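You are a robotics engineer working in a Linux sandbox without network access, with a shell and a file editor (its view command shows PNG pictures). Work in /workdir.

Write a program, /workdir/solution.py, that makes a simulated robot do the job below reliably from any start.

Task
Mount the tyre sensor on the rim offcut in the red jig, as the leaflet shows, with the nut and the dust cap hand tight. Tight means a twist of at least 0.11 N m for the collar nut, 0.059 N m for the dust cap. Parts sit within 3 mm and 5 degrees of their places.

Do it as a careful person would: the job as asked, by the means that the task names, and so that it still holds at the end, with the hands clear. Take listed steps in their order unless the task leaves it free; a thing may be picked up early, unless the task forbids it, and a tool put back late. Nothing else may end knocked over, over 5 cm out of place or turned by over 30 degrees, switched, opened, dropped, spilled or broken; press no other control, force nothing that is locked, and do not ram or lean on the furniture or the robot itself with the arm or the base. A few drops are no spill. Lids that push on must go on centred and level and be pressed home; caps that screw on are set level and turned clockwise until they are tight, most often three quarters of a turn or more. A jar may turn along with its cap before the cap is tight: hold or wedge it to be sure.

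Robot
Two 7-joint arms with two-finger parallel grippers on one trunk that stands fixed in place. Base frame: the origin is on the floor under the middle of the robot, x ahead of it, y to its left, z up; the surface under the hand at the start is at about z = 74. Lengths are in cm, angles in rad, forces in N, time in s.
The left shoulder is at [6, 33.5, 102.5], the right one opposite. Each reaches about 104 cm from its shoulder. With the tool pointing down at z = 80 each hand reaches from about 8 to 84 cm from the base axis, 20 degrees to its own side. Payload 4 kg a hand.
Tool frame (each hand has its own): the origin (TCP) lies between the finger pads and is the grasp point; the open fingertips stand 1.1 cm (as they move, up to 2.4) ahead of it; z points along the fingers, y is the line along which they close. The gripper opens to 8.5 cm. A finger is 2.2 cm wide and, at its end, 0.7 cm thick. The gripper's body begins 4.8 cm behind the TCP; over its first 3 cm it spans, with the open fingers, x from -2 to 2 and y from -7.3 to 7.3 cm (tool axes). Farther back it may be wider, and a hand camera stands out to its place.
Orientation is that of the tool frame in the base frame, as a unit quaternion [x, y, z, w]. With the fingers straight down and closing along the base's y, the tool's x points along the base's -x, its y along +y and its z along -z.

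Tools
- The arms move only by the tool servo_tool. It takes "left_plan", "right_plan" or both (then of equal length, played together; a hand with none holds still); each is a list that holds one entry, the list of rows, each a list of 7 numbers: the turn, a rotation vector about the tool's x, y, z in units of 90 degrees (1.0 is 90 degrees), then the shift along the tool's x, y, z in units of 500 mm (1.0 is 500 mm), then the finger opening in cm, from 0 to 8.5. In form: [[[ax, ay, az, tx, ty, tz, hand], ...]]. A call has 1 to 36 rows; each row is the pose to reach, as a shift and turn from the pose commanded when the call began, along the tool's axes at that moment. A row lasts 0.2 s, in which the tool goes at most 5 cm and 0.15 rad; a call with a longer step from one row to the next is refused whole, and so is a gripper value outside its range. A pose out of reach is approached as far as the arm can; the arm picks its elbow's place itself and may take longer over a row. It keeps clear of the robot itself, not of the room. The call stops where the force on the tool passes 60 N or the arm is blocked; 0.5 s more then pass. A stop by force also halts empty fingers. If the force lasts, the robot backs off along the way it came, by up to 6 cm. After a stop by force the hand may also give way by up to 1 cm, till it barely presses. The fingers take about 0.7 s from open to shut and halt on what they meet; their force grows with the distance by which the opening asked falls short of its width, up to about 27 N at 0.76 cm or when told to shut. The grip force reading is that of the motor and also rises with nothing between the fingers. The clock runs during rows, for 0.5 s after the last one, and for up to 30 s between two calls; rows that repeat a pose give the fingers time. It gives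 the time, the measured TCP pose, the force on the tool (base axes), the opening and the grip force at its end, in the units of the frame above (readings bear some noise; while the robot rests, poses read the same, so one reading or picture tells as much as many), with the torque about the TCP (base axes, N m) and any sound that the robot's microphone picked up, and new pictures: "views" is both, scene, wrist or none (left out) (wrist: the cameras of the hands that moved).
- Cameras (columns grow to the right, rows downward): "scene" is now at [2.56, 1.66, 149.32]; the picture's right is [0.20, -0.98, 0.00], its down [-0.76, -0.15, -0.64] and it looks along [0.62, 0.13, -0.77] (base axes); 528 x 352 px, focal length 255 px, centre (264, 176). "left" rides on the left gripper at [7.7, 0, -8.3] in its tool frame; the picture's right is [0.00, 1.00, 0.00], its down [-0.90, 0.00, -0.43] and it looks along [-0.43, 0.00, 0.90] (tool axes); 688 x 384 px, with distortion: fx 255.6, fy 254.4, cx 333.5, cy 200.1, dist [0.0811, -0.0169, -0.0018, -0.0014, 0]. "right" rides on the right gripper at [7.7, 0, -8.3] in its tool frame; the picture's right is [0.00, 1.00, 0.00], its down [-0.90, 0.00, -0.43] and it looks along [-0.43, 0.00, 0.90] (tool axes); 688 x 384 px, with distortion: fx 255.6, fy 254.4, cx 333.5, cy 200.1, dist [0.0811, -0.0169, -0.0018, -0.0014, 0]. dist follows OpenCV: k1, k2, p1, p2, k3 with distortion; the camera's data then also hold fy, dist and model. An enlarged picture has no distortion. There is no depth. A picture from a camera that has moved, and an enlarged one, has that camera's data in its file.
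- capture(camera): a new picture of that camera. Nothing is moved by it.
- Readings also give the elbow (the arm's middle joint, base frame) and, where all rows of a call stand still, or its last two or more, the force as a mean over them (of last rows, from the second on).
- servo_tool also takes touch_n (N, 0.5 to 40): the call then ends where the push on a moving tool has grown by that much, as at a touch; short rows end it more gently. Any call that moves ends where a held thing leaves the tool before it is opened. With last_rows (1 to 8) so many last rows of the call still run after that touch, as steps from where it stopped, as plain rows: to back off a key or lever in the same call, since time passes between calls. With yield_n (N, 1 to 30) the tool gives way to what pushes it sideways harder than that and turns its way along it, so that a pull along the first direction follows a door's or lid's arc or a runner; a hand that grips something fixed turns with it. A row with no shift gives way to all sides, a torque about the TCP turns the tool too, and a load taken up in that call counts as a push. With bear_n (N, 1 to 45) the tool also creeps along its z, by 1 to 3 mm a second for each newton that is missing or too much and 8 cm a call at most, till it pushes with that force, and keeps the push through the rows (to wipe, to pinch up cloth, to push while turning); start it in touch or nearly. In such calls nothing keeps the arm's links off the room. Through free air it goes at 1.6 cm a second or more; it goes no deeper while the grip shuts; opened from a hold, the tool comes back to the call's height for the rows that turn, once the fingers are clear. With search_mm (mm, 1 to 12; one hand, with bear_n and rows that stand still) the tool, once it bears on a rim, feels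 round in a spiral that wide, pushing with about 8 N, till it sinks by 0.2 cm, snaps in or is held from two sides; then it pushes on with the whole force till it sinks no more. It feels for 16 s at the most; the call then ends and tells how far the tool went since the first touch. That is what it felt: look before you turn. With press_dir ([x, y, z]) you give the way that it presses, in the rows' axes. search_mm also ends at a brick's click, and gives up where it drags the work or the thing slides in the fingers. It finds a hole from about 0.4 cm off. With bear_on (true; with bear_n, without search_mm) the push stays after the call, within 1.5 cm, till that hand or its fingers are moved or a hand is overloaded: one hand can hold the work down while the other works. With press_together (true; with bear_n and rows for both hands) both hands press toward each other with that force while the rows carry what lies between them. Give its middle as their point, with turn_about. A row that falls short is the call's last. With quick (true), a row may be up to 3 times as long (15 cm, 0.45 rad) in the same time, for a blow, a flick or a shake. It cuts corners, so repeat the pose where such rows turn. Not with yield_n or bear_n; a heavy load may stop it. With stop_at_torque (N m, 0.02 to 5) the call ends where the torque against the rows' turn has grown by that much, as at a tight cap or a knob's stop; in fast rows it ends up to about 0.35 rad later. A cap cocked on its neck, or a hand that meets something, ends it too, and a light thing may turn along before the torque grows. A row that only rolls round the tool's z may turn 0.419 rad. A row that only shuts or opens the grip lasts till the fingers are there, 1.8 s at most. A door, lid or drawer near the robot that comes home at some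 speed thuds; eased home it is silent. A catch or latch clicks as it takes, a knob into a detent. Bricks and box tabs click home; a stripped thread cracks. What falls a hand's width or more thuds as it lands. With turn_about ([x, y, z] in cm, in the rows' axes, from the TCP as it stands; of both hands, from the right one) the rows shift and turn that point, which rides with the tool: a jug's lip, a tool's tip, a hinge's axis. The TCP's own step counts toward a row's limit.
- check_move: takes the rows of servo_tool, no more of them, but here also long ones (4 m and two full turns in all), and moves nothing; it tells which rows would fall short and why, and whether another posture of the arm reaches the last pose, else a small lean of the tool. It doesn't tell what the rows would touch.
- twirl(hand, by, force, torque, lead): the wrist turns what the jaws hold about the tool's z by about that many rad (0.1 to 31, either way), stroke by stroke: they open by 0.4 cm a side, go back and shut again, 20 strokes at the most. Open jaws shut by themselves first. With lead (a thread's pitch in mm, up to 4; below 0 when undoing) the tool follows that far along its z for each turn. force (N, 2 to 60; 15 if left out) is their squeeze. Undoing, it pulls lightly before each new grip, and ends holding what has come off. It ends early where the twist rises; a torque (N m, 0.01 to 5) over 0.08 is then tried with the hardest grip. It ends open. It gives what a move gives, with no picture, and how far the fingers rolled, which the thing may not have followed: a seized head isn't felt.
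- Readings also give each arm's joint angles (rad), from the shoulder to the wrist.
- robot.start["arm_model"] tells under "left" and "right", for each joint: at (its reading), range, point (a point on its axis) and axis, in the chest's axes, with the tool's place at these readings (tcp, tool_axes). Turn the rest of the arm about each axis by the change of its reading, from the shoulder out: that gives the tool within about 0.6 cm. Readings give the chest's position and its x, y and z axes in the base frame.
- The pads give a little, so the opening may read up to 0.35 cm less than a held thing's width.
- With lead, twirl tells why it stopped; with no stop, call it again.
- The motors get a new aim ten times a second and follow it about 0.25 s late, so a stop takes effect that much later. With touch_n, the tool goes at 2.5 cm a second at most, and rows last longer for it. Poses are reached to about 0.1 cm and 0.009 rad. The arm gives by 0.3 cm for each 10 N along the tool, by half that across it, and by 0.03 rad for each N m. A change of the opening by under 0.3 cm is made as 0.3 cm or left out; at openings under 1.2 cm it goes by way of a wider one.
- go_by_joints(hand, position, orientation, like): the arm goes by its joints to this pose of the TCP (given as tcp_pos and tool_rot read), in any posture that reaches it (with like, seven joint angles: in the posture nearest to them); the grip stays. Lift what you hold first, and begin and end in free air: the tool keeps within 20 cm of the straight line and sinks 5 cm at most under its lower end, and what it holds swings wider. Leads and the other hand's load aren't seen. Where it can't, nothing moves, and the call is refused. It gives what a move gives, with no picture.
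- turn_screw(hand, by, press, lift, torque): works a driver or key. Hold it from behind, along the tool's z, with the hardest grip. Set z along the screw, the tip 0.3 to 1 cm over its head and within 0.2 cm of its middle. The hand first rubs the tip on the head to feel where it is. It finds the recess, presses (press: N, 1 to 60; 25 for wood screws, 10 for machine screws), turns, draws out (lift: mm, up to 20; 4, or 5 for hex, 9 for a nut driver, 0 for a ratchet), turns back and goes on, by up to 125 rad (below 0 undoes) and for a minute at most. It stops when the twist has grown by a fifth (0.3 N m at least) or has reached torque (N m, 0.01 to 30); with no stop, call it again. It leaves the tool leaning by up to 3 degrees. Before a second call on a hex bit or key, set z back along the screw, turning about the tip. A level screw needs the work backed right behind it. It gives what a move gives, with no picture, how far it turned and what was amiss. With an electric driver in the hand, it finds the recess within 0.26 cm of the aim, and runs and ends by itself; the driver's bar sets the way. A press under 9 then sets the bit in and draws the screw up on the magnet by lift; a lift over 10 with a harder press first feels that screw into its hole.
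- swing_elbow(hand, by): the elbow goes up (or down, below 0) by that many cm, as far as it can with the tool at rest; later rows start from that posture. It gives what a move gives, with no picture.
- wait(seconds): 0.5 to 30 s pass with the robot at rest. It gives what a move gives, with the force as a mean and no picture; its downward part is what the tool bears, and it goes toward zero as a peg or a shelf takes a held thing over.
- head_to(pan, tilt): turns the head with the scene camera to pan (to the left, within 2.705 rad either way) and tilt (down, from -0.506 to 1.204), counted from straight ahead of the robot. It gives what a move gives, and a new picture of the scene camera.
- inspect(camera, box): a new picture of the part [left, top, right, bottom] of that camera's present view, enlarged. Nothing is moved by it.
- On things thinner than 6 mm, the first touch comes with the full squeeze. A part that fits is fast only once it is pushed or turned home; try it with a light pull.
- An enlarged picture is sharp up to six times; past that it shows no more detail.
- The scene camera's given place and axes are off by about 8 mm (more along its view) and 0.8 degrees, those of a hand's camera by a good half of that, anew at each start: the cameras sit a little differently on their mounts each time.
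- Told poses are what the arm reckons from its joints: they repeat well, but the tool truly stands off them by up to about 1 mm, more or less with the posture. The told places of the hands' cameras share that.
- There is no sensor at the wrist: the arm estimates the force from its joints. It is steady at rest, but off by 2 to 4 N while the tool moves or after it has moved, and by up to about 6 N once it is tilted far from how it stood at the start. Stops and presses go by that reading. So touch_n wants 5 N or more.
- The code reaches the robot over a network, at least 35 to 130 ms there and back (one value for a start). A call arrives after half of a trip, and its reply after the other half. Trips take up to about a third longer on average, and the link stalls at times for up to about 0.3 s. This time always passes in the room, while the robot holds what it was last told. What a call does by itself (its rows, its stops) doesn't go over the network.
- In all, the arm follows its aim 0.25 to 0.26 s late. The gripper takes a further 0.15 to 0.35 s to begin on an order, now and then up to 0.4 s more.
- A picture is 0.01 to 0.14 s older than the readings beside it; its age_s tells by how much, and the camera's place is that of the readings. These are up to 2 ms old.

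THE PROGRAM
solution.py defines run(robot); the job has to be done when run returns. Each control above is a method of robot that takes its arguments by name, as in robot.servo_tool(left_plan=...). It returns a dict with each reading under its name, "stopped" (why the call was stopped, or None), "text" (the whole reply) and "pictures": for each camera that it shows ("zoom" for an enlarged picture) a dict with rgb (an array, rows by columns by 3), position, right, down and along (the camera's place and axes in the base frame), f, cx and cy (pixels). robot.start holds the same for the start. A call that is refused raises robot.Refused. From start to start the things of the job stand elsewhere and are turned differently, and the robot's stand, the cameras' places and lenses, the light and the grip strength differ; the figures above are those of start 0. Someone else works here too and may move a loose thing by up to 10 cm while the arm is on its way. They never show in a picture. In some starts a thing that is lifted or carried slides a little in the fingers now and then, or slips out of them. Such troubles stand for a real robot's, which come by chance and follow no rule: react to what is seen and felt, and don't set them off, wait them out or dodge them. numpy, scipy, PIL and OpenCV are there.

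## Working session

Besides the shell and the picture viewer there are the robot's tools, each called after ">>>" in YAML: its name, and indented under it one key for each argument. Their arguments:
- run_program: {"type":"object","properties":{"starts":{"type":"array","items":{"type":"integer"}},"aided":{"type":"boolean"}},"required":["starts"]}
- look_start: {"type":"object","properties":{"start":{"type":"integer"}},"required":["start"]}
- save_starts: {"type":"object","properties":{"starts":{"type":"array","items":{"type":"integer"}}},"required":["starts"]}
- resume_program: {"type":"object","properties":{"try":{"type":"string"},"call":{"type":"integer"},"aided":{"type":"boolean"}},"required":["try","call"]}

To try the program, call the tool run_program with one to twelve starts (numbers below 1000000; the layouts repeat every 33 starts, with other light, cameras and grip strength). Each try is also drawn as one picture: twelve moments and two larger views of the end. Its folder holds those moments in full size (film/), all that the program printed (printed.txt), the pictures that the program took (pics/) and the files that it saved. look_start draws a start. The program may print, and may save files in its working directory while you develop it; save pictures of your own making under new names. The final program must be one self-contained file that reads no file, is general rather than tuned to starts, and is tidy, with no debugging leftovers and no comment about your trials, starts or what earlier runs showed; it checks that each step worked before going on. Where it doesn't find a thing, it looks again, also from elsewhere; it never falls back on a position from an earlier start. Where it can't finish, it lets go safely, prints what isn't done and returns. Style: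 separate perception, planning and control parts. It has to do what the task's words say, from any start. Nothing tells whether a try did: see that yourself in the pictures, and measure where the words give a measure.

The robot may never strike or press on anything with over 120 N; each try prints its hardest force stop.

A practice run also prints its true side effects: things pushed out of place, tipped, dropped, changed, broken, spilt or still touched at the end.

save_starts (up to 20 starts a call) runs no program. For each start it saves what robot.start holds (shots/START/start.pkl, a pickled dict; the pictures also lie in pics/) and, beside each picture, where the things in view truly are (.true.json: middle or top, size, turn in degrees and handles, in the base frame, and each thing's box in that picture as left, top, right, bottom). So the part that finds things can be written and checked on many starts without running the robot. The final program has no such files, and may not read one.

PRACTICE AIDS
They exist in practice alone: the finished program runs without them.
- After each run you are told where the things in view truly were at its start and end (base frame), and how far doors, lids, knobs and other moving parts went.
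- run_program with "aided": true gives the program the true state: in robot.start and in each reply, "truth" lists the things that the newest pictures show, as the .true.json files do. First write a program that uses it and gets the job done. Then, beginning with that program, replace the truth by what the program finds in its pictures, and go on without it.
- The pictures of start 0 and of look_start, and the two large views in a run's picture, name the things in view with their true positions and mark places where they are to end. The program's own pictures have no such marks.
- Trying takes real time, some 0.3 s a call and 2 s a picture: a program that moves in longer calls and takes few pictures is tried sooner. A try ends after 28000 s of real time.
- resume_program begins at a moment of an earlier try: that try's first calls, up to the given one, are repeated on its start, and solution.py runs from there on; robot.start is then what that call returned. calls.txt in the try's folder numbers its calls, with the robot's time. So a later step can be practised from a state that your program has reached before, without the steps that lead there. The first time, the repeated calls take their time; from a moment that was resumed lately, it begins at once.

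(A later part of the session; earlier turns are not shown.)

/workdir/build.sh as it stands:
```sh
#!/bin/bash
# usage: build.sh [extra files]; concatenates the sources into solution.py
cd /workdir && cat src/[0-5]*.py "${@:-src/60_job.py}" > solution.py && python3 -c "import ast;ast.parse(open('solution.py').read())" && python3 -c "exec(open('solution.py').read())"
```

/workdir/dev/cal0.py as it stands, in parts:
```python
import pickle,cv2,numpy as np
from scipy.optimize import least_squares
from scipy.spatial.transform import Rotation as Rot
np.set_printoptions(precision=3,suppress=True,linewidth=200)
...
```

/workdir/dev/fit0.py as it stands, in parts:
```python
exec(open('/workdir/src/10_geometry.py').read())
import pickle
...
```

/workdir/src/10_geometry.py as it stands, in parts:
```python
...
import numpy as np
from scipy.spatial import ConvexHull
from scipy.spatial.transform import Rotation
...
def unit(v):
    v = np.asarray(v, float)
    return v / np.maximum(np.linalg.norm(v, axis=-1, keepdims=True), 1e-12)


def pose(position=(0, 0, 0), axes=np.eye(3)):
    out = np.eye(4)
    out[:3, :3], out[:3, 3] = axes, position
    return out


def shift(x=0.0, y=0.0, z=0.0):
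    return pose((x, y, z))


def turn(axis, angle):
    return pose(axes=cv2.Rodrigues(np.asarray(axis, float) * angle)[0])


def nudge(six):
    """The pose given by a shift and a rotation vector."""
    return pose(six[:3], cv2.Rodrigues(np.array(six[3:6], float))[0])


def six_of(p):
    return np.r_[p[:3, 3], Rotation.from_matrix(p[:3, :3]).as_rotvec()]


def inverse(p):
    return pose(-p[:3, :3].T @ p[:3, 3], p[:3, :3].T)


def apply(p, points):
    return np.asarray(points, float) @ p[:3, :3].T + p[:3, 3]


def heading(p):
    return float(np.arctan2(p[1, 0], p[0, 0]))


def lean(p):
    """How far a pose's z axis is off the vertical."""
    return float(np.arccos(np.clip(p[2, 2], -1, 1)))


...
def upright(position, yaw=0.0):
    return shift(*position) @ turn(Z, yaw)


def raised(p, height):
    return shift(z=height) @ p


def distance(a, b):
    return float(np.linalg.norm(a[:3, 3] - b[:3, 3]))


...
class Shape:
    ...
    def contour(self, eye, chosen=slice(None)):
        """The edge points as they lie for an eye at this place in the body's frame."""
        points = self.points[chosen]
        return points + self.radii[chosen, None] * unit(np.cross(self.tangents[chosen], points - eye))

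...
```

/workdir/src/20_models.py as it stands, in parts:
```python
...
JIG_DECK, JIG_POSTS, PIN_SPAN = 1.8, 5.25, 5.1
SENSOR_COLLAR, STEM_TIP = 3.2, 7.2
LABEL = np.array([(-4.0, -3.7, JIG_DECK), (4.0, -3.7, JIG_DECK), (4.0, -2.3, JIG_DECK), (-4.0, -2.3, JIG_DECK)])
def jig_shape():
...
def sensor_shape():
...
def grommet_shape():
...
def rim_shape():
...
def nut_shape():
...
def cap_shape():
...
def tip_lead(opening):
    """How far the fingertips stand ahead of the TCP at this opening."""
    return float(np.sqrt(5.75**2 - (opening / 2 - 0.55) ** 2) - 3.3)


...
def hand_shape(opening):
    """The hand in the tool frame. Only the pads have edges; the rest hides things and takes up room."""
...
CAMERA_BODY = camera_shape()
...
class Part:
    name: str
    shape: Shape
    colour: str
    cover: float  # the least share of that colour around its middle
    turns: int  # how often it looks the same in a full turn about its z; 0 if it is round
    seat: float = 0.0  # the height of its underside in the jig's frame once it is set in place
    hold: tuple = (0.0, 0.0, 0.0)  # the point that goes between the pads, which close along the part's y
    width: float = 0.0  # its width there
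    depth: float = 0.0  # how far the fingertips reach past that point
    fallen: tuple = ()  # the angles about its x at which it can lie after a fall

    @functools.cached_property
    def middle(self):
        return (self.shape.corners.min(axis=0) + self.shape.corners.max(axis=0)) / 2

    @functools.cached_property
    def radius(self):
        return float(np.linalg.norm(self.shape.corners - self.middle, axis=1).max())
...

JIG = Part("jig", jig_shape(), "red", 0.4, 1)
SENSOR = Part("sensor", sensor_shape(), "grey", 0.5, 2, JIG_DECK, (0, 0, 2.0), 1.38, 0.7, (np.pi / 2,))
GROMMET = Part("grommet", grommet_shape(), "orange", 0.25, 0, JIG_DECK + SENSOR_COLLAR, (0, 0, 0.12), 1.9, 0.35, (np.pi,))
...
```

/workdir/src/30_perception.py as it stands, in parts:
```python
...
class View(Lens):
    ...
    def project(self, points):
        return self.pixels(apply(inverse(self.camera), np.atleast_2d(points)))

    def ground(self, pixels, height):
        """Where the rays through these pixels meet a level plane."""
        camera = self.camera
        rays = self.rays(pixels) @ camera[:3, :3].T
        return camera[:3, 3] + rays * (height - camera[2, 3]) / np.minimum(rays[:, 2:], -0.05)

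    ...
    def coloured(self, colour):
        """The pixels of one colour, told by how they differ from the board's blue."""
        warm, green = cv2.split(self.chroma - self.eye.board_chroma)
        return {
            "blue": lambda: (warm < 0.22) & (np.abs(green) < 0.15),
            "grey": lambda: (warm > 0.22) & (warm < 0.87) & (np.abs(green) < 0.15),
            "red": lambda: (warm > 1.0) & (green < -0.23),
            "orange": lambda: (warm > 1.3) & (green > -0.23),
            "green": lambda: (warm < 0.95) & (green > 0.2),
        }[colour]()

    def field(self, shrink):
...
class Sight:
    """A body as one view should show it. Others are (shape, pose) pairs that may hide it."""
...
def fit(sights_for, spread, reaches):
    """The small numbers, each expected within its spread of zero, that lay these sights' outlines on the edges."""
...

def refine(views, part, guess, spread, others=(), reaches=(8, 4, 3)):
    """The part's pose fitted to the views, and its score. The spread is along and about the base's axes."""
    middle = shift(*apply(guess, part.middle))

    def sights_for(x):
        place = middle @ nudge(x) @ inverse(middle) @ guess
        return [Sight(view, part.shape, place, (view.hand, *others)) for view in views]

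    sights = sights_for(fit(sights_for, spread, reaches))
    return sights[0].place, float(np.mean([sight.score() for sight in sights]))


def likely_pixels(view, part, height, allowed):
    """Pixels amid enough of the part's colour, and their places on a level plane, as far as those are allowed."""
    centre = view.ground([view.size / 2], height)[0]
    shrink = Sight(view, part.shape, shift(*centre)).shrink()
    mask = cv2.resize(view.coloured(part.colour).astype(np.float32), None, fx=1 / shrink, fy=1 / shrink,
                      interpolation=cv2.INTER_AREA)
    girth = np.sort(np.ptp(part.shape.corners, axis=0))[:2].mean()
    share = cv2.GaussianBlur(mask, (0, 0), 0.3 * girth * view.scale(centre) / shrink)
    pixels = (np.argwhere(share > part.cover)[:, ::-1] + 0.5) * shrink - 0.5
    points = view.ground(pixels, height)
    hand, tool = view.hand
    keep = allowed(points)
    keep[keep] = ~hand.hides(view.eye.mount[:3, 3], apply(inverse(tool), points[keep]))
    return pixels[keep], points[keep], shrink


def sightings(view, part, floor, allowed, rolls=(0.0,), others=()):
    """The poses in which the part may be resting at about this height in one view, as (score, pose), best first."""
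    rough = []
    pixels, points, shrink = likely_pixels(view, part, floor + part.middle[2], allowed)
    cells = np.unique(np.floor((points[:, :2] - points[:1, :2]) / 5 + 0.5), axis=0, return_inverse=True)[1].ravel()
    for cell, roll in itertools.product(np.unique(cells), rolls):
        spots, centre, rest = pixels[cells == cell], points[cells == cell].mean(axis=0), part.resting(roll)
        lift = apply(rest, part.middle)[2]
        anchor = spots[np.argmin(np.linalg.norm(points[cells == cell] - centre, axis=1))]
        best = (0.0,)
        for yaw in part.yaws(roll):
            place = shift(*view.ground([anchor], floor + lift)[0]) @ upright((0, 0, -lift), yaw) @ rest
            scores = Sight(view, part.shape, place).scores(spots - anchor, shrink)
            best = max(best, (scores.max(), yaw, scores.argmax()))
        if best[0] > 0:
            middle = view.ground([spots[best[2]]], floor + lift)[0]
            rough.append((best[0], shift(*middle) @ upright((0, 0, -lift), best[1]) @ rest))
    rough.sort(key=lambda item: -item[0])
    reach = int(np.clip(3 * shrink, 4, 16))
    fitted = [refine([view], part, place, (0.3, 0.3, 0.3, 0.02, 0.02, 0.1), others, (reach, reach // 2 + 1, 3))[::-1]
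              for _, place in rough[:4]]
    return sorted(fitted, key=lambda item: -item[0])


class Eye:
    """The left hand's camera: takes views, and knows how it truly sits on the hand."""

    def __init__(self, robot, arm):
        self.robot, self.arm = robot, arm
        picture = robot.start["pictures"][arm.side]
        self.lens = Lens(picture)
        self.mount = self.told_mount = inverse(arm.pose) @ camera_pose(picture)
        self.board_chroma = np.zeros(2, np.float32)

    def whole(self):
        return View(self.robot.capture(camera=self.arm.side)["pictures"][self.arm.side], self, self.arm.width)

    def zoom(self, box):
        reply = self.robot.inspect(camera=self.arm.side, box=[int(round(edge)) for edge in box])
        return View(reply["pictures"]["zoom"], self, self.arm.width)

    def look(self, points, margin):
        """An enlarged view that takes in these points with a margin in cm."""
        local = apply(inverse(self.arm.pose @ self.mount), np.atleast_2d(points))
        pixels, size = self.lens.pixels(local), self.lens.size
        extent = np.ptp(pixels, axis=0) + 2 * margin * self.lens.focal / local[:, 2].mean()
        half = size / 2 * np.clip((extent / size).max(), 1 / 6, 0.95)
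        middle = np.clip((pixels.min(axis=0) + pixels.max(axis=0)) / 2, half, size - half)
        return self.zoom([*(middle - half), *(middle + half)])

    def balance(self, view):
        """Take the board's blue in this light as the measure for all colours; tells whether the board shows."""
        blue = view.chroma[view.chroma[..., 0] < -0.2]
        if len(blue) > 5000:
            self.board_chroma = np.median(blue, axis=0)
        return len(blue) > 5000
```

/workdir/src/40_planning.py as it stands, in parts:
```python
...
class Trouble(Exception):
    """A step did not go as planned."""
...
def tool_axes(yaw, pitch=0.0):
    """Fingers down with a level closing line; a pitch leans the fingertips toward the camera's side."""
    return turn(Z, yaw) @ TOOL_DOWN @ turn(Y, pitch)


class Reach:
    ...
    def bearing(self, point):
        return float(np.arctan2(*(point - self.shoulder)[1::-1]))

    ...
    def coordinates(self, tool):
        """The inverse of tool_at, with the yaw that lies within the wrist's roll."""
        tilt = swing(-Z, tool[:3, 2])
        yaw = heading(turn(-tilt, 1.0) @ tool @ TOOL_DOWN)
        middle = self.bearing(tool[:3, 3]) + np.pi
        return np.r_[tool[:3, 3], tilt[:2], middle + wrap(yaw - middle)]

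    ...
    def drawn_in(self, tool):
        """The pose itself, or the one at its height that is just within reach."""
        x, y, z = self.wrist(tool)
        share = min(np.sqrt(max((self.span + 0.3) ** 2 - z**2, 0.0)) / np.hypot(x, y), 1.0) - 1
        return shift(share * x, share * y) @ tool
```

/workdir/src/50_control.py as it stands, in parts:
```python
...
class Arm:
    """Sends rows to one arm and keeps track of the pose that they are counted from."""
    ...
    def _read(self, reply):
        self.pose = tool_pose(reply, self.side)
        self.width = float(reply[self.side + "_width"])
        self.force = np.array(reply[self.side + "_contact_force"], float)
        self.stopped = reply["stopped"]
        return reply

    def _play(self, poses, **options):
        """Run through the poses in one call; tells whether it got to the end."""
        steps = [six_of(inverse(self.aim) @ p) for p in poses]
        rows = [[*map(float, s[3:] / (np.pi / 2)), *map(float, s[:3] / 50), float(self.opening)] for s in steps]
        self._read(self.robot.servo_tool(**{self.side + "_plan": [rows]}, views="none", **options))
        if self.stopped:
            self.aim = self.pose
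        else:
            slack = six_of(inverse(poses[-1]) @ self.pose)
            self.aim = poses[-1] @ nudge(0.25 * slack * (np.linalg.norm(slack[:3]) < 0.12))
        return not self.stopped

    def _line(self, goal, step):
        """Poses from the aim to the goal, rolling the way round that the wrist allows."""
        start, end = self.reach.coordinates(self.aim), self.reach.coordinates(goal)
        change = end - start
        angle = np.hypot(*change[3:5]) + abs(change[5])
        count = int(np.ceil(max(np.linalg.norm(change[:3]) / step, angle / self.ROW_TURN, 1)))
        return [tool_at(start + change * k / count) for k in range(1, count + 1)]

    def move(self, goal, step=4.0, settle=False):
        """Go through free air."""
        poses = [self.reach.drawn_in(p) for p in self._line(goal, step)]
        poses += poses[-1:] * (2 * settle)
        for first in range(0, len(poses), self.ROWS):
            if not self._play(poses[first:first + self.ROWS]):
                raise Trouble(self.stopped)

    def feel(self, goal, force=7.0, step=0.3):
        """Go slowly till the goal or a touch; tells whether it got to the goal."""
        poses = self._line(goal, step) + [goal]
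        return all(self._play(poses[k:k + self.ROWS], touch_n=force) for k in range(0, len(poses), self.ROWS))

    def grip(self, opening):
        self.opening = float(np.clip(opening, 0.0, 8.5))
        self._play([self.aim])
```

```bash
cd /workdir && python3 - <<'EOF'
s=open('src/30_perception.py').read()
s=s.replace('''        return {
            "blue": lambda: (warm < 0.22) & (np.abs(green) < 0.15),
            "grey": lambda: (warm > 0.22) & (warm < 0.87) & (np.abs(green) < 0.15),
            "red": lambda: (warm > 1.0) & (green < -0.23),
            "orange": lambda: (warm > 1.3) & (green > -0.23),
            "green": lambda: (warm < 0.95) & (green > 0.2),
        }[colour]()
''','''        plain, light = np.abs(green) < 0.15, self.tone[..., 1]
        blue, grey = plain & (warm < 0.22), plain & (warm > 0.22) & (warm < 0.87)
        return {
            "blue": blue,
            "grey": grey,
            "black": grey & (light < np.median(light[blue] if blue.any() else light) - 0.15),
            "wood": plain & (warm > 0.87) & (warm < 1.45),
            "red": (warm > 1.0) & (green < -0.23),
            "orange": (warm > 1.3) & (green > -0.23),
            "green": (warm < 0.95) & (green > 0.2),
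        }[colour]
''')
a=s.index('def refine('); b=s.index('def likely_pixels')
s=s[:a]+'''def refine(views, part, guess, spread, others=(), riders=(), axes=np.eye(3), reaches=(8, 4, 3)):
    """The part's pose fitted to the views, as (score, pose). The spread is along and about the given axes.

    Riders are (shape, pose in the part's frame) pairs that move with it; others only hide it.
    """
    middle = pose(apply(guess, part.middle), axes)

    def sights_for(x):
        place = middle @ nudge(x) @ inverse(middle) @ guess
        bodies = [(part.shape, place)] + [(shape, place @ inner) for shape, inner in riders]
        return [Sight(view, *body, (view.hand, *others, *bodies[:k], *bodies[k + 1:]))
                for view in views for k, body in enumerate(bodies)]

    sights = sights_for(fit(sights_for, spread, reaches))
    return float(np.mean([sight.score() for sight in sights[::len(riders) + 1]])), sights[0].place


def best_first(found):
    return sorted(found, key=lambda item: -item[0])


'''+s[b:]
s=s.replace('''    rough.sort(key=lambda item: -item[0])
    reach = int(np.clip(3 * shrink, 4, 16))
    fitted = [refine([view], part, place, (0.3, 0.3, 0.3, 0.02, 0.02, 0.1), others, (reach, reach // 2 + 1, 3))[::-1]
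              for _, place in rough[:4]]
    return sorted(fitted, key=lambda item: -item[0])
''','''    reach = int(np.clip(3 * shrink, 4, 16))
    return best_first(refine([view], part, place, (0.3, 0.3, 0.3, 0.02, 0.02, 0.1), others,
                             reaches=(reach, reach // 2 + 1, 3)) for _, place in best_first(rough)[:4])


def near(point, radius):
    return lambda points: np.linalg.norm((points - point)[:, :2], axis=1) < radius


def triangulated(views, part, places):
    """The first of the poses, moved to where the views' rays through the part's middle pass closest."""
    eyes = [view.camera[:3, 3] for view in views]
    rays = [unit(apply(place, part.middle) - eye) for place, eye in zip(places, eyes)]
    across = [np.eye(3) - np.outer(ray, ray) for ray in rays]
    middle = np.linalg.solve(sum(across), sum(a @ eye for a, eye in zip(across, eyes)))
    return shift(*(middle - apply(places[0], part.middle))) @ places[0]


def held_pose(view, part, expected):
    """The part's pose in the tool frame, as (score, pose). It may have slid or swung between the pads."""
    pivot = apply(expected, part.hold)
    ray = unit(pivot - view.eye.mount[:3, 3])
    shrink = Sight(view, part.shape, view.tool @ expected).shrink()
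    slides = np.outer(np.arange(-1.5, 1.5, 0.5 * part.shape.spacing), np.cross(Y, ray))
    moves = view.project(apply(view.tool, pivot + slides)) - view.project(apply(view.tool, pivot))
    rough = []
    for depth, angle in itertools.product((-0.6, 0.0, 0.6), np.arange(-8, 9) * min(0.08, 0.3 / part.radius)):
        held = shift(*(pivot + depth * ray)) @ turn(Y, angle) @ shift(*-pivot) @ expected
        scores = Sight(view, part.shape, view.tool @ held, (view.hand,)).scores(moves, shrink)
        rough.append((scores.max(), shift(*slides[scores.argmax()]) @ held))
    spread = (0.3, 0.05, 0.3, 0.01, 0.06, 0.04)
    found = [refine([view], part, view.tool @ held, spread, axes=view.tool[:3, :3], reaches=(10, 5, 3))
             for held in [expected] + [held for _, held in best_first(rough)[:3]]]
    score, place = max(found[1:], key=lambda item: item[0])
    score, place = found[0] if found[0][0] > score - 0.02 else (score, place)
    return score, inverse(view.tool) @ place


def facing_front(views, jig):
    """The jig's pose or its half turn: the one whose FRONT label lies where the views show white on the red."""
    spots = np.linspace(0.2, 0.8, 15)[:, None] * (LABEL[1] - LABEL[0]) + LABEL[0] + (0, 0.15, 0)

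    def whiteness(place):
        pixels = [np.clip(view.project(apply(place, spots)).astype(int), 0, view.size - 1) for view in views]
        return np.mean([view.chroma[p[:, 1], p[:, 0], 1] for view, p in zip(views, pixels)])

    return max(jig, jig @ turn(Z, np.pi), key=whiteness)


def blue_ground(view, level):
    """Points on the outline of the board, as far as the view shows it."""
    mask = cv2.morphologyEx(view.coloured("blue").astype(np.uint8), cv2.MORPH_OPEN, np.ones((5, 5)))
    outlines = cv2.findContours(mask, cv2.RETR_EXTERNAL, cv2.CHAIN_APPROX_NONE)[0]
    return view.ground(max(outlines, key=cv2.contourArea)[::5, 0], level)


def pegs_and_holders(view, level):
    """Points over whatever is wooden in the view."""
    mask = cv2.morphologyEx(view.coloured("wood").astype(np.uint8), cv2.MORPH_OPEN, np.ones((3, 3)))
    points = view.ground(np.argwhere(mask)[:, ::-1], level + 0.6)
    return np.unique(np.round(points / 0.3), axis=0) * 0.3
''')
s+='''
    def calibrate(self, views, places):
        """Fit the camera's mount to views of the jig from all round and of the pads. Gives (score, jig's pose)."""
        corners = JIG.shape.corners[:24]
        seen = [apply(inverse(view.camera) @ place, corners) for view, place in zip(views, places)]
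        first = upright(places[0][:3, 3], heading(places[0]))
        spread = np.array([0.5] * 3 + [0.01] * 3 + [1.0] * 3 + [0.05])

        def model(x):
            return self.told_mount @ nudge(x[:6]), first @ upright(x[6:9], x[9])

        def misses(x):
            mount, jig = model(x)
            gaps = [view.pixels(apply(inverse(view.tool @ mount) @ jig, corners)) - view.pixels(points)
                    for view, points in zip(views, seen)]
            return np.r_[np.ravel(gaps) / 8, x / spread]

        rough = least_squares(misses, np.zeros(10), loss="soft_l1").x

        def sights_for(x):
            mount, jig = model(rough + x[:10])
            sights = []
            for view, slack in zip(views, x[10:].reshape(-1, 3)):
                back = view.camera @ inverse(view.tool @ mount)
                hand = (view.hand[0], back @ view.tool)
                sights += [Sight(view, JIG.shape, back @ shift(*slack) @ jig, (hand,))]  #PADS
            return sights

        x = fit(sights_for, np.r_[spread, np.full(3 * len(views), 0.03)], (8, 4, 3))
        score = float(np.mean([sight.score() for sight in sights_for(x) if sight.shape is JIG.shape]))
        self.mount, jig = model(rough + x[:10])
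        return score, jig
'''
open('src/30_perception.py','w').write(s)
s=open('src/10_geometry.py').read()
s=s.replace('from scipy.spatial import ConvexHull','from scipy.optimize import least_squares\nfrom scipy.spatial import ConvexHull')
s=s.replace('''    return shift(*position) @ turn(Z, yaw)''','''    return shift(*position) @ turn(Z, yaw)''')
open('src/10_geometry.py','w').write(s)
s=open('src/20_models.py').read()
s=s.replace('sensor_shape(), "grey", 0.5','sensor_shape(), "black", 0.4')
a=s.index('JIG = Part(')
s=s[:a]+'''JIG = Part("jig", jig_shape(), "red", 0.35, 1)
SENSOR = Part("sensor", sensor_shape(), "black", 0.4, 2, seat=JIG_DECK, entry=3.19,
              hold=(0, 0, 2.0), width=1.38, depth=0.7, fallen=(np.pi / 2,))
GROMMET = Part("grommet", grommet_shape(), "orange", 0.25, 0, seat=JIG_DECK + SENSOR_COLLAR,
               hold=(0, 0, 0.12), width=1.9, depth=0.35, pitch=0.3, fallen=(np.pi,))
RIM = Part("rim", rim_shape(), "grey", 0.6, 1, seat=JIG_POSTS,
           hold=(0, 0.41, 0.3), width=5.57, depth=0.55, fallen=(-1.57, -2.82))
NUT = Part("collar nut", nut_shape(), "grey", 0.25, 6, seat=6.38,
           hold=(0, 0, 1.25), width=1.41, depth=0.5, pitch=0.2, fallen=(1.71, np.pi))
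CAP = Part("dust cap", cap_shape(), "green", 0.35, 0, seat=8.23,
           hold=(0, 0, 0.9), width=1.29, depth=0.45, pitch=0.1, fallen=(np.pi / 2, np.pi))
ORDER = (SENSOR, GROMMET, RIM, NUT, CAP)


@dataclass(frozen=True)
class Thread:
    lead: float  # in mm
    home: float  # the height of the part's underside in the jig's frame once it is screwed down
    torque: float  # in N m, with a good margin over what counts as tight


THREADS = {NUT: Thread(1.0, 5.75, 0.16), CAP: Thread(0.8, 8.05, 0.10)}
'''
s=s.replace('''    hold: tuple''','''    entry: float = JIG_DECK + STEM_TIP  # that height where it first meets what is there
    hold: tuple''').replace('''    fallen: tuple''','''    pitch: float = 0.0  # the lean of the fingers that it is best held with
    fallen: tuple''')
open('src/20_models.py','w').write(s)

s=open('src/40_planning.py').read()
s+='''
    def strain(self, tool):
        """0 for an easy pose, more as the arm nears a limit, and infinite beyond one."""
        wrist = self.wrist(tool)
        length = np.linalg.norm(wrist)
        if length > self.span:
            return np.inf
        fold = np.arccos((length**2 + self.fore**2 - self.upper**2) / (2 * length * self.fore))
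        forearm = apply(turn(unit(np.cross(Z, wrist)), fold), wrist / length)
        bend, roll = np.arccos(np.clip(forearm @ tool[:3, 2], -1, 1)), abs(self.roll(tool))
        if bend > self.bend - 0.12 or roll > np.pi - 0.42:
            return np.inf
        return max(length - self.span + 1.5, 0) * 0.3 + max(0.3 - bend, 0) + 0.05 * roll**2


class Scene:
    """What is known of the workplace."""

    TRAVEL = 14.5

    def __init__(self, level):
        self.level = level
        self.board = None
        self.clutter = np.zeros((0, 3))
        self.jig = None
        self.loose, self.seated = {}, {}

    def add_board(self, points):
        points = points[:, :2] if self.board is None else np.vstack([self.board.points, points[:, :2]])
        self.board = ConvexHull(points)

    def beyond_board(self, points):
        return (points[:, :2] @ self.board.equations[:, :2].T + self.board.equations[:, 2]).max(axis=1)

    def in_work_area(self, points):
        """On the board, or on the table beside it or in front of it; the leaflet stands behind it."""
        return (self.beyond_board(points) < 15) & (points[:, 0] < self.board.max_bound[0])

    def bodies(self, but=()):
        """The (shape, pose) pairs of all that has been found."""
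        places = {**self.loose, **{part: self.jig @ inner for part, inner in self.seated.items()}, JIG: self.jig}
        return [(part.shape, place) for part, place in places.items() if part not in but and place is not None]

    def seat(self, part):
        """Where the part belongs. The grommet, the nut and the cap follow the stem as the sensor stands."""
        if part in (SENSOR, RIM):
            return self.jig @ shift(z=part.seat)
        return self.jig @ self.seated[SENSOR] @ shift(z=part.seat - SENSOR.seat)

    def room(self, tool, opening, but=(), floor=None):
        """The gap between the hand and the nearest of the board, the leaflet and the things found."""
        hand = hand_shape(round(opening, 2))
        corners = apply(tool, np.vstack([hand.corners, hand.points, CAMERA_BODY.corners]))
        heights = corners[:, 2] - (self.level if floor is None else floor)
        gaps = [heights.min() + 0.1, (self.board.max_bound[0] + 0.6 + 0.4 * heights - corners[:, 0]).min()]
        for shape, place in self.bodies(but):
            if distance(tool, place) < 22:
                points = apply(inverse(tool) @ place, shape.contour(np.zeros(3)))
                gaps += [hand.gap(points), CAMERA_BODY.gap(points), shape.gap(apply(inverse(place), corners))]
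        return min(gaps)

    def clutter_room(self, tool, opening, middle):
        """The gap between the fingers and the wooden pegs and holders, apart from one under this point."""
        points = self.clutter[near(middle, 8)(self.clutter) & ~near(middle, 1.1)(self.clutter)]
        points = np.vstack([points, points + (0, 0, 0.7), [middle + 50]])
        return hand_shape(round(opening, 2)).gap(apply(inverse(tool), points))


def open_width(part):
    return part.width + (1.9 if part is RIM else 1.4)


def grasp_on(part, spin, pitch):
    """The tool's pose in the part's frame."""
    return shift(*part.hold) @ tool_axes(spin, pitch) @ shift(z=part.depth - tip_lead(part.width))


def spins(count):
    count = count or 24
    return np.arange(count) * 2 * np.pi / count


def crowding(gap):
    return 1.5 * max(0.8 - gap, 0)


class Planner:
    PITCHES = (-0.25, -0.12, 0.0, 0.1, 0.2, 0.3, 0.42, 0.52, 0.62)

    def __init__(self, reach, scene):
        self.reach, self.scene = reach, scene

    def overhead(self, mount, point, height, aside=0.0):
        """A tool pose with the camera looking straight down from this height over the board."""
        axes = tool_axes(self.reach.bearing(point) + np.pi, np.arccos(mount[2, 2]))
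        camera = np.r_[point[:2], self.scene.level + height] + aside * axes[:3, 1]
        return shift(*(camera - apply(axes, mount[:3, 3]))) @ axes

    def stations(self, mount):
        """Poses from which to look over the whole board, each seeing what the fingers hide in another."""
        yield self.square_on(mount, (58.0, 7.0), 37)
        for offset in ((-12, -15), (-12, 15), (-2, -12), (-2, 12), (-24, 0)):
            board = self.scene.board
            middle = (63.0, 7.0) if board is None else (board.min_bound + board.max_bound) / 2
            yield self.square_on(mount, np.add(middle, offset), 33)

    def square_on(self, mount, spot, height):
        axes = tool_axes(np.pi, np.arccos(mount[2, 2]))
        return shift(*(np.r_[spot, self.scene.level + height] - apply(axes, mount[:3, 3]))) @ axes

    def around(self, point, roll, pitch, back=13.5):
        """A tool pose that shows this point just ahead of the fingers, with the wrist rolled from its middle."""
        return shift(*point) @ tool_axes(self.reach.bearing(point) + np.pi + roll, pitch) @ shift(-1.0, 0, -back)

    def placing(self, part, held):
        """The best (cost, the part's pose) for setting it on the jig when it is held like this."""
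        seat, options = self.scene.seat(part), []
        for spin in spins(0 if part is NUT else part.turns):
            target = seat @ turn(Z, spin)
            tool = target @ inverse(held)
            cost = self.reach.strain(tool) + self.reach.strain(raised(tool, part.entry + 1.0 - part.seat))
            if np.isfinite(cost):
                gap = min(self.scene.room(tool, opening, (part,)) for opening in (part.width, open_width(part)))
                options.append((cost + 2 * crowding(gap), target))
        return min(options, key=lambda option: option[0], default=(np.inf, None))

    def taking(self, part, place):
        """The best grasp on a part that stands at this place, such that it can also be set on the jig."""
        options, opening, middle = [], open_width(part), apply(place, part.middle)
        for spin, pitch in itertools.product(spins(2 if part is RIM else part.turns), self.PITCHES):
            grasp = grasp_on(part, spin, pitch)
            tool = place @ grasp
            cost = 3 * abs(pitch - part.pitch) + self.reach.strain(tool) + self.reach.strain(raised(tool, 3.0))
            if np.isfinite(cost):
                gap = self.scene.room(tool, opening, (part,), min(place[2, 3], self.scene.level))
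                if gap > 0.05:
                    options.append((cost + crowding(gap) + crowding(self.scene.clutter_room(tool, opening, middle)), grasp))
        options.sort(key=lambda option: option[0])
        cost, grasp = min(((cost + self.placing(part, inverse(grasp))[0], grasp) for cost, grasp in options[:12]),
                          key=lambda option: option[0], default=(np.inf, None))
        if not np.isfinite(cost):
            raise Trouble(f"there is no way to take the {part.name}")
        return grasp
'''
open('src/40_planning.py','w').write(s)

s=open('src/50_control.py').read()
s=s.replace('''    def _line(self, goal, step):
        """Poses from the aim to the goal, rolling the way round that the wrist allows."""
        start, end = self.reach.coordinates(self.aim), self.reach.coordinates(goal)''','''    def _line(self, start, goal, step):
        """Poses from one to the other, rolling the way round that the wrist allows."""
        start, end = self.reach.coordinates(start), self.reach.coordinates(goal)''')
s=s.replace('''    def move(self, goal, step=4.0, settle=False):
        """Go through free air."""
        poses = [self.reach.drawn_in(p) for p in self._line(goal, step)]
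''','''    def move(self, *goals, step=4.0, settle=False):
        """Go through free air, by these poses."""
        poses = [self.reach.drawn_in(p) for a, b in zip((self.aim, *goals), goals) for p in self._line(a, b, step)]
''').replace('self._line(goal, step) + [goal]','self._line(self.aim, goal, step) + [goal]')
s+='''
    def twirl(self, angle, thread):
        """Screw on what stands between the fingers; tells whether the twist rose to the thread's torque."""
        self._read(self.robot.twirl(hand=self.side, by=angle, lead=thread.lead, torque=thread.torque))
        self.aim, self.opening = self.pose, self.width
        return "torque asked" in (self.stopped or "")
'''
open('src/50_control.py','w').write(s)
EOF
cat > src/60_job.py <<'EOF'

# ======================================================================================
# The job.
# ======================================================================================

TABLE, BOARD_THICKNESS = 74.0, 1.07
SEEN = 0.42  # the least score that counts as seeing a part
TILES = [(u, v, u + 268, v + 150) for v in (0, 126) for u in (0, 210, 420)]


class Job:
    def __init__(self, robot):
        self.robot = robot
        self.arm = Arm(robot, "left")
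        self.eye = Eye(robot, self.arm)
        self.scene = Scene(TABLE + BOARD_THICKNESS)
        self.planner = Planner(self.arm.reach, self.scene)
        self.holding = None

    # ---- Getting about ----

    def travel(self, goal):
        """Up to a height that clears everything, across, and down to the goal."""
        height = self.scene.level + self.scene.TRAVEL
        way = [raised(p, height - p[2, 3]) for p in (self.arm.aim, goal) if p[2, 3] < height - 0.2]
        self.arm.move(*way, goal, settle=True)

    def park_right_arm(self):
        right = Arm(self.robot, "right")
        start = right.aim
        right.play([shift(-1.6 * k, -3.4 * k, 0.4 * k) @ start @ turn(Z, 0.1 * k) for k in range(1, 6)])

    # ---- Finding things ----

    def overview(self, station):
        self.travel(station)
        view = self.eye.whole()
        if not self.eye.balance(view):
            return None
        self.scene.add_board(blue_ground(view, self.scene.level))
        return view

    def get_bearings(self):
        """Find the jig, learn the camera's mount and the board's height from it, and note where the parts lie."""
        scene, eye = self.scene, self.eye
        for station in self.planner.stations(eye.mount):
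            whole = self.overview(station)
            found = sightings(whole, JIG, scene.level, scene.in_work_area) if whole else []
            if not found or found[0][0] < SEEN:
                continue
            tiles = [eye.zoom(box) for box in TILES]
            if self.calibrate_on_jig(found[0][1]):
                break
        else:
            raise Trouble("the jig is nowhere to be seen")
        scene.board = None
        scene.add_board(blue_ground(whole, scene.level))
        clutter = pegs_and_holders(whole, scene.level)
        scene.clutter = clutter[scene.beyond_board(clutter) < -1.0]
        for part in (RIM, SENSOR, GROMMET, NUT, CAP):
            found = self.candidates(part, whole, tiles, (0.0,))
            log("survey", part.name, [(round(s, 2), p[:3, 3]) for s, p in found[:3]])  #DBG
            if found:
                scene.loose[part] = found[0][1]

    def calibrate_on_jig(self, guess):
        middle, views, places = apply(guess, (0, 0, 2.5)), [], []
        self.arm.opening = 5.0
        for roll, pitch in ((0.0, 0.45), (-1.3, 0.2), (-2.4, -0.3), (1.3, 0.0), (2.4, -0.35)):
            self.travel(self.planner.around(middle, roll, pitch))
            view = self.eye.look(np.vstack([apply(guess, JIG.shape.corners), apply(self.arm.pose, (0, 0, 2))]), 1.5)
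            found = sightings(view, JIG, self.scene.level, near(middle, 2.4))
            log("calib view", [round(s, 2) for s, _ in found])  #DBG
            if found and found[0][0] > SEEN:
                views.append(view)
                places.append(facing_front([view], found[0][1]))
        if len(views) < 4:
            return False
        score, jig = self.eye.calibrate(views, places)
        log("calibrated", round(score, 2), six_of(inverse(self.eye.told_mount) @ self.eye.mount), six_of(jig))  #DBG
        self.scene.jig, self.scene.level = jig, jig[2, 3]
        return score > SEEN

    def candidates(self, part, whole, tiles, rolls):
        scene = self.scene
        others = scene.bodies(but=(part,))
        found = [item for view in ([whole] if part.radius > 2 else tiles)
                 for item in sightings(view, part, scene.level, scene.in_work_area, rolls, others)]
        return [item for item in best_first(found) if item[0] > SEEN]

    def close_look(self, part, guess, rolls):
        """The pose of a loose part near the guess, from two views; None if it isn't there."""
        scene, middle, views, places = self.scene, apply(guess, part.middle), [], []
        others = scene.bodies(but=(part,))
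        for aside in (-5.5, 5.5):
            self.travel(self.planner.overhead(self.eye.mount, middle, 25.5, aside))
            views.append(self.eye.look(apply(guess, part.shape.corners), 2.0))
            found = sightings(views[-1], part, scene.level, near(middle, 2.4), rolls, others)
            log("close look", part.name, [round(s, 2) for s, _ in found])  #DBG
            if not found or found[0][0] < SEEN:
                return None
            places.append(found[0][1])
        score, place = refine(views, part, triangulated(views, part, places), (0.2, 0.2, 0.2, 0.03, 0.03, 0.05), others)
        log("  stereo", round(score, 2), six_of(raised(place, -scene.level)))  #DBG
        return place if score > SEEN else None

    def find(self, part):
        """Look closely where the part was last seen; failing that, look all over for it."""
        scene, rolls = self.scene, (0.0,)
        place = self.close_look(part, scene.loose[part], rolls) if part in scene.loose else None
        for station in self.planner.stations(self.eye.mount):
            if place is not None:
                break
            whole = self.overview(station)
            if whole is None:
                continue
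            tiles = [self.eye.zoom(box) for box in TILES] if part.radius < 2 else []
            for score, guess in self.candidates(part, whole, tiles, (0.0, *part.fallen))[:2]:
                log("candidate", part.name, round(score, 2), six_of(guess))  #DBG
                place = self.close_look(part, guess, (0.0, *part.fallen))
                if place is not None:
                    break
        if place is None:
            scene.loose.pop(part, None)
            raise Trouble(f"the {part.name} is nowhere to be seen")
        scene.loose[part] = place
        return place

    def track_jig(self, views, others=()):
        """Fit the jig, with all that sits on it, to new views; tells whether it is still there."""
        riders = [(part.shape, inner) for part, inner in self.scene.seated.items()]
        score, jig = refine(views, JIG, self.scene.jig, (0.2, 0.2, 0.03, 0.003, 0.003, 0.02), others, riders, reaches=(12, 6, 3))
        log("  jig", round(score, 2), six_of(inverse(self.scene.jig) @ jig))  #DBG
        if score > SEEN - 0.1:
            self.scene.jig = jig
        return score > SEEN - 0.1

    # ---- Taking and setting down ----

    def pick_up(self, part):
        arm, scene = self.arm, self.scene
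        place = self.find(part)
        if lean(place) > 0.3:
            raise Trouble(f"the {part.name} has fallen over")
        place = upright(place[:3, 3], heading(place))
        grasp = self.planner.taking(part, place)
        arm.opening = open_width(part)
        self.travel(raised(place @ grasp, 3.0 if part is not SENSOR else 4.0))
        view = self.eye.look(apply(place, part.shape.corners), 0.8)
        score, seen = refine([view], part, place, (0.15, 0.15, 0.03, 0, 0, 0.03), reaches=(12, 6, 3))
        log("  pre-grasp", round(score, 2), six_of(inverse(place) @ seen), self.arm.reach.coordinates(seen @ grasp))  #DBG
        if score < SEEN:
            raise Trouble(f"the {part.name} is no longer where it was")
        tool = seen @ grasp
        if not self.lower(tool):
            raise Trouble(f"the fingers met something on the way to the {part.name}")
        arm.grip(0.0)
        log("  gripped", arm.width, six_of(inverse(tool) @ arm.pose), arm.force)  #DBG
        if abs(arm.width - part.width) > 0.3:
            raise Trouble(f"the fingers did not close on the {part.name}")
        self.holding, self.held = part, inverse(arm.pose) @ seen
        self.held[1, 3] -= apply(self.held, part.hold)[1]
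        del scene.loose[part]
        arm.move(raised(arm.aim, 2.5), step=0.5)

    def lower(self, tool, force=7.0):
        """Feel down to a pose; tells whether the tool got there. A stop with nothing in the way is tried again."""
        for _ in range(3):
            before = self.arm.pose[2, 3]
            if self.arm.feel(tool, force) or before - self.arm.pose[2, 3] < 0.1 or self.arm.force[2] > force:
                break
        log("  lowered", round(self.arm.pose[2, 3] - tool[2, 3], 2), self.arm.force, self.arm.stopped)  #DBG
        return self.arm.pose[2, 3] - tool[2, 3] < 0.2

    def sight_in(self, part):
        """Measure anew how the part lies in the fingers and where the jig stands."""
        arm, scene = self.arm, self.scene
        close = self.eye.look(apply(arm.pose @ self.held, part.shape.corners), 0.7)
        score, held = held_pose(close, part, self.held)
        log("  in hand", round(score, 2), six_of(held @ inverse(self.held)), (held - self.held)[:3, 3])  #DBG
        if score > SEEN - 0.1:
            self.held = held
        wide = self.eye.look(apply(scene.jig, JIG.shape.corners), 0.5)
        if not self.track_jig([wide], [(part.shape, wide.tool @ self.held)]):
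            raise Trouble("the jig is no longer where it was")

    def set_on_jig(self, part):
        arm, scene = self.arm, self.scene
        rise = part.entry + 0.5 - part.seat
        for attempt in range(4):
            cost, target = self.planner.placing(part, self.held)
            if target is None:
                raise Trouble(f"the {part.name} can't be set down as it is held")
            inner = inverse(scene.jig) @ target
            tool = target @ inverse(self.held)
            log("placing", part.name, round(cost, 2), arm.reach.coordinates(tool))  #DBG
            self.travel(raised(tool, max(scene.level + scene.TRAVEL - tool[2, 3], rise + 1.5)))
            self.sight_in(part)
            for _ in range(3):
                tool = scene.jig @ inner @ inverse(self.held)
                arm.move(raised(tool, rise + 1.0), raised(tool, rise), step=1.5, settle=True)
                self.sight_in(part)
                change = scene.jig @ inner @ inverse(self.held) @ inverse(tool)
                if np.linalg.norm((apply(change, target[:3, 3]) - target[:3, 3])[:2]) < 0.08 and lean(change) < 0.05:
                    break
            tool = scene.jig @ inner @ inverse(self.held)
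            log("  hover off by", six_of(inverse(raised(tool, rise)) @ arm.pose))  #DBG
            self.lower(raised(tool, -0.5))
            above = (arm.pose @ self.held)[2, 3] - (scene.jig @ inner)[2, 3]
            log("  part above its seat by", round(above, 2))  #DBG
            if above < 0.25:
                break
            arm.move(raised(tool, rise + 1.0), step=1.0)
        else:
            raise Trouble(f"the {part.name} won't go into its place")
        arm.move(raised(arm.pose, 0.0), step=1.0) if False else None
        arm.grip(open_width(part))
        self.holding = None
        scene.seated[part] = inner
        arm.move(raised(arm.pose, 3.0), step=1.0)

    # ---- Checking ----

    def check(self, part, height):
        """Look at the jig from two sides; tells whether the part sits there, level and at this height."""
        scene, views = self.scene, []
        middle = apply(scene.jig, (0, 0, 5.0))
        for roll in (-0.9, 0.9):
            self.travel(self.planner.around(middle, roll, 0.0, 11.5))
            views.append(self.eye.look(apply(scene.jig, JIG.shape.corners), 0.3))
            views.append(self.eye.look(apply(scene.jig, [(0, 0, 4.5), (0, 0, 9.7)]), 1.2))
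        if not self.track_jig(views[::2]):
            raise Trouble("the jig is no longer where it was")
        for member in dict.fromkeys((SENSOR, part)):
            inner = scene.seated[member]
            if member in THREADS:
                inner = raised(inner, height - inner[2, 3])
            spread = (0.1, 0.1, 0.15 if member is part else 0.02, 0.02, 0.02, 0.5 if member is NUT else 0.01)
            score, place = refine(views if member.radius > 2 else views[1::2], member, scene.jig @ inner, spread,
                                  scene.bodies(but=(member,)))
            scene.seated[member] = inverse(scene.jig) @ place
            log("  check", member.name, round(score, 2), six_of(scene.seated[member]))  #DBG
        inner = scene.seated[part]
        return score > SEEN - 0.1 and np.linalg.norm(inner[:3, 3] - (0, 0, height)) < 0.28 and lean(inner) < 0.07

    # ---- Screwing down ----

    def tighten(self, part):
        arm, thread = self.arm, THREADS[part]
        axis = self.scene.seat(part)[:3, 3]
        yaw = arm.reach.bearing(axis) + np.pi

        def grasp_at(drop, roll=0.0):
            return shift(*axis) @ shift(z=-drop) @ grasp_on(part, yaw + roll, 0.0)

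        arm.opening = part.width + 1.2
        self.travel(raised(grasp_at(0.0), 2.5))
        if not self.lower(grasp_at(0.0)):
            raise Trouble(f"the fingers met something on the way to the {part.name}")
        travel = part.seat - thread.home
        for turns in range(2, 14, 2):
            tight = arm.twirl(4 * np.pi, thread)
            log("  twirl", arm.stopped, six_of(inverse(grasp_at(0.0)) @ arm.pose)[:3])  #DBG
            arm.move(grasp_at(min(travel, turns * thread.lead / 10)), settle=True)
            if tight:
                break
        else:
            raise Trouble(f"the {part.name} does not get tight")
        arm.grip(0.0)
        widths = [arm.width]
        for roll in np.radians(np.arange(12, 100 if part is NUT else 40, 12)):
            arm.move(grasp_at(travel, -roll))
            widths.append(arm.width)
            if arm.width > min(widths) + 0.1:
                break
        log("  snug", widths)  #DBG
        arm.grip(part.width + 1.2)
        arm.move(raised(arm.aim, 3.0), step=1.0)

    def do(self):
        self.park_right_arm()
        self.get_bearings()
        for part in ORDER:
            for attempt in range(3):
                try:
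                    self.pick_up(part)
                    self.set_on_jig(part)
                    break
                except Trouble as trouble:
                    log("TROUBLE", trouble, self.arm.width, self.arm.pose[:3, 3])  #DBG
                    if self.holding and self.arm.width > part.width - 0.3:
                        return
                    self.holding = None
                    self.arm.grip(open_width(part))
            else:
                return
            if part in THREADS:
                self.tighten(part)
            log("CHECK", part.name, self.check(part, THREADS[part].home if part in THREADS else part.seat))  #DBG
        self.travel(raised(self.arm.aim, 8.0))


def log(*items):  #DBG
    np.set_printoptions(precision=3, suppress=True, linewidth=200)  #DBG
    with open("log.txt", "a") as out:  #DBG
        print(*items, file=out)  #DBG


def run(robot):
    Job(robot).do()
EOF
sed -i 's/def _play/def play/; s/self\._play/self.play/g' src/50_control.py; ./build.sh
```

```text
(no output)
```

>>> run_program:
  starts: [1]

```text
start 1: the program ran to its end; ended at 176 s after 100 calls; force stops 0; side effects: none; picture: runs/023_start1/film.png
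truly, at the start (base frame, cm): valve jig middle [66.2, 7.3, 78.3], turned -18.0 degrees; upright tyre sensor middle [60.0, 24.0, 78.7], turned -90.0 degrees; sealing grommet middle [68.0, -12.0, 76.3], turned -90.0 degrees; wheel rim offcut middle [70.9, 26.0, 76.9], turned -90.0 degrees; collar nut middle [59.3, -10.2, 76.0], turned 140.0 degrees; dust cap middle [50.8, -11.8, 75.9], turned -101.0 degrees; blue parts board middle [63.0, 4.0, 75.1], turned -90.0 degrees
truly, at the end (base frame, cm): valve jig middle [66.2, 7.3, 78.3], turned -18.0 degrees; upright tyre sensor middle [60.0, 24.0, 78.7], turned -90.0 degrees; sealing grommet middle [68.0, -12.0, 76.3], turned -90.0 degrees; wheel rim offcut middle [70.9, 26.0, 76.9], turned -90.0 degrees; collar nut middle [59.3, -10.2, 76.0], turned 140.0 degrees; dust cap middle [50.8, -11.8, 75.9], turned -101.0 degrees; blue parts board middle [63.0, 4.0, 75.1], turned -90.0 degrees; valve mount leaflet middle [89.8, 4.0, 87.3], turned -90.0 degrees
```

```bash
cd /workdir; d=$(ls -d runs/* | tail -1); ls $d; cut -c1-200 $d/log.txt
```

```text
calls.txt
film
film.png
log.txt
pics
printed.txt
solution.py
calib view [0.78, 0.78, 0.16, 0.1]
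calib view [0.78, 0.78, 0.28, 0.09]
calib view [0.72, 0.65, 0.52, 0.39]
calib view [0.72, 0.72, 0.29, 0.1]
calib view [0.7, 0.7, 0.7, 0.7]
calibrated 0.74 [-0.169 -0.272 -0.666  0.004  0.     0.005] [66.129  7.271 75.089  0.     0.    -0.319]
survey rim [(0.77, array([70.616, 26.252, 75.523])), (0.77, array([70.586, 26.214, 75.596])), (0.77, array([70.632, 26.286, 75.471]))]
survey sensor [(0.58, array([59.968, 23.98 , 75.311]))]
survey grommet [(0.87, array([ 68.069, -12.36 ,  75.176])), (0.85, array([ 68.078, -12.403,  75.104])), (0.85, array([ 68.067, -12.395,  75.123]))]
survey collar nut [(0.76, array([ 59.177, -10.34 ,  74.817])), (0.76, array([ 59.186, -10.332,  74.83 ])), (0.56, array([47.769,  8.176, 75.043]))]
survey dust cap [(0.87, array([ 50.685, -11.773,  75.027])), (0.85, array([ 50.691, -11.769,  75.032]))]
close look sensor [0.82]
close look sensor [0.36]
candidate sensor 0.58 [59.987 24.138 75.111  0.017  0.004  1.565]
close look sensor [0.84, 0.33]
close look sensor [0.38, 0.24]
candidate sensor 0.45 [60.095 23.852 75.055 -0.003 -0.004  1.553]
close look sensor [0.83, 0.34]
close look sensor [0.36, 0.21]
candidate sensor 0.69 [60.022 23.929 75.055 -0.021 -0.005  1.576]
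close look sensor [0.84, 0.34]
close look sensor [0.4, 0.23]
candidate sensor 0.45 [60.08  23.46  74.965 -0.01  -0.011  1.573]
close look sensor [0.83, 0.31]
close look sensor [0.37, 0.24]
candidate sensor 0.42 [59.928 23.377 75.177  0.001 -0.003  1.592]
close look sensor [0.83, 0.32]
close look sensor [0.37, 0.27]
candidate sensor 0.7 [60.197 24.092 75.041 -0.024 -0.009  1.543]
close look sensor [0.85, 0.35]
close look sensor [0.4, 0.31]
candidate sensor 0.7 [60.237 24.141 74.98  -0.023 -0.009  1.544]
close look sensor [0.85, 0.32]
close look sensor [0.39, 0.32]
TROUBLE the sensor is nowhere to be seen 5.05 [55.5  19.23 89.11]
candidate sensor 0.69 [37.075 30.1   74.969  0.009  0.019  2.311]
close look sensor []
candidate sensor 0.49 [ 36.117 -18.882  75.02    0.008   0.004   0.856]
close look sensor []
candidate sensor 0.67 [33.642  7.954 74.961  0.008  0.017  2.318]
close look sensor []
candidate sensor 0.54 [33.13   8.511 74.977  0.003  0.006  2.304]
close look sensor []
candidate sensor 0.8 [32.486 38.542 74.97   0.001  0.     2.305]
close look sensor []
candidate sensor 0.59 [60.036 24.033 74.999 -0.006 -0.004  1.57 ]
close look sensor [0.74, 0.45, 0.12, 0.02]
close look sensor [0.71, 0.4, 0.26, 0.24]
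  stereo 0.66 [60.02  23.949  0.089 -0.006 -0.     1.571]
  pre-grasp 0.21 [ 0.067  0.009  0.002  0.     0.    -0.   ] [60.011 24.017 78.928  0.    -0.     1.57 ]
TROUBLE the sensor is no longer where it was 2.83 [65.54 15.13 86.34]
close look sensor [0.68, 0.47]
close look sensor [0.74]
  stereo 0.7 [59.996 23.958  0.055 -0.006  0.001  1.571]
  pre-grasp 0.21 [ 0.077 -0.02   0.002  0.     0.     0.001] [60.015 24.035 78.893  0.     0.     1.572]
TROUBLE the sensor is no longer where it was 2.83 [65.5  15.16 86.31]
```

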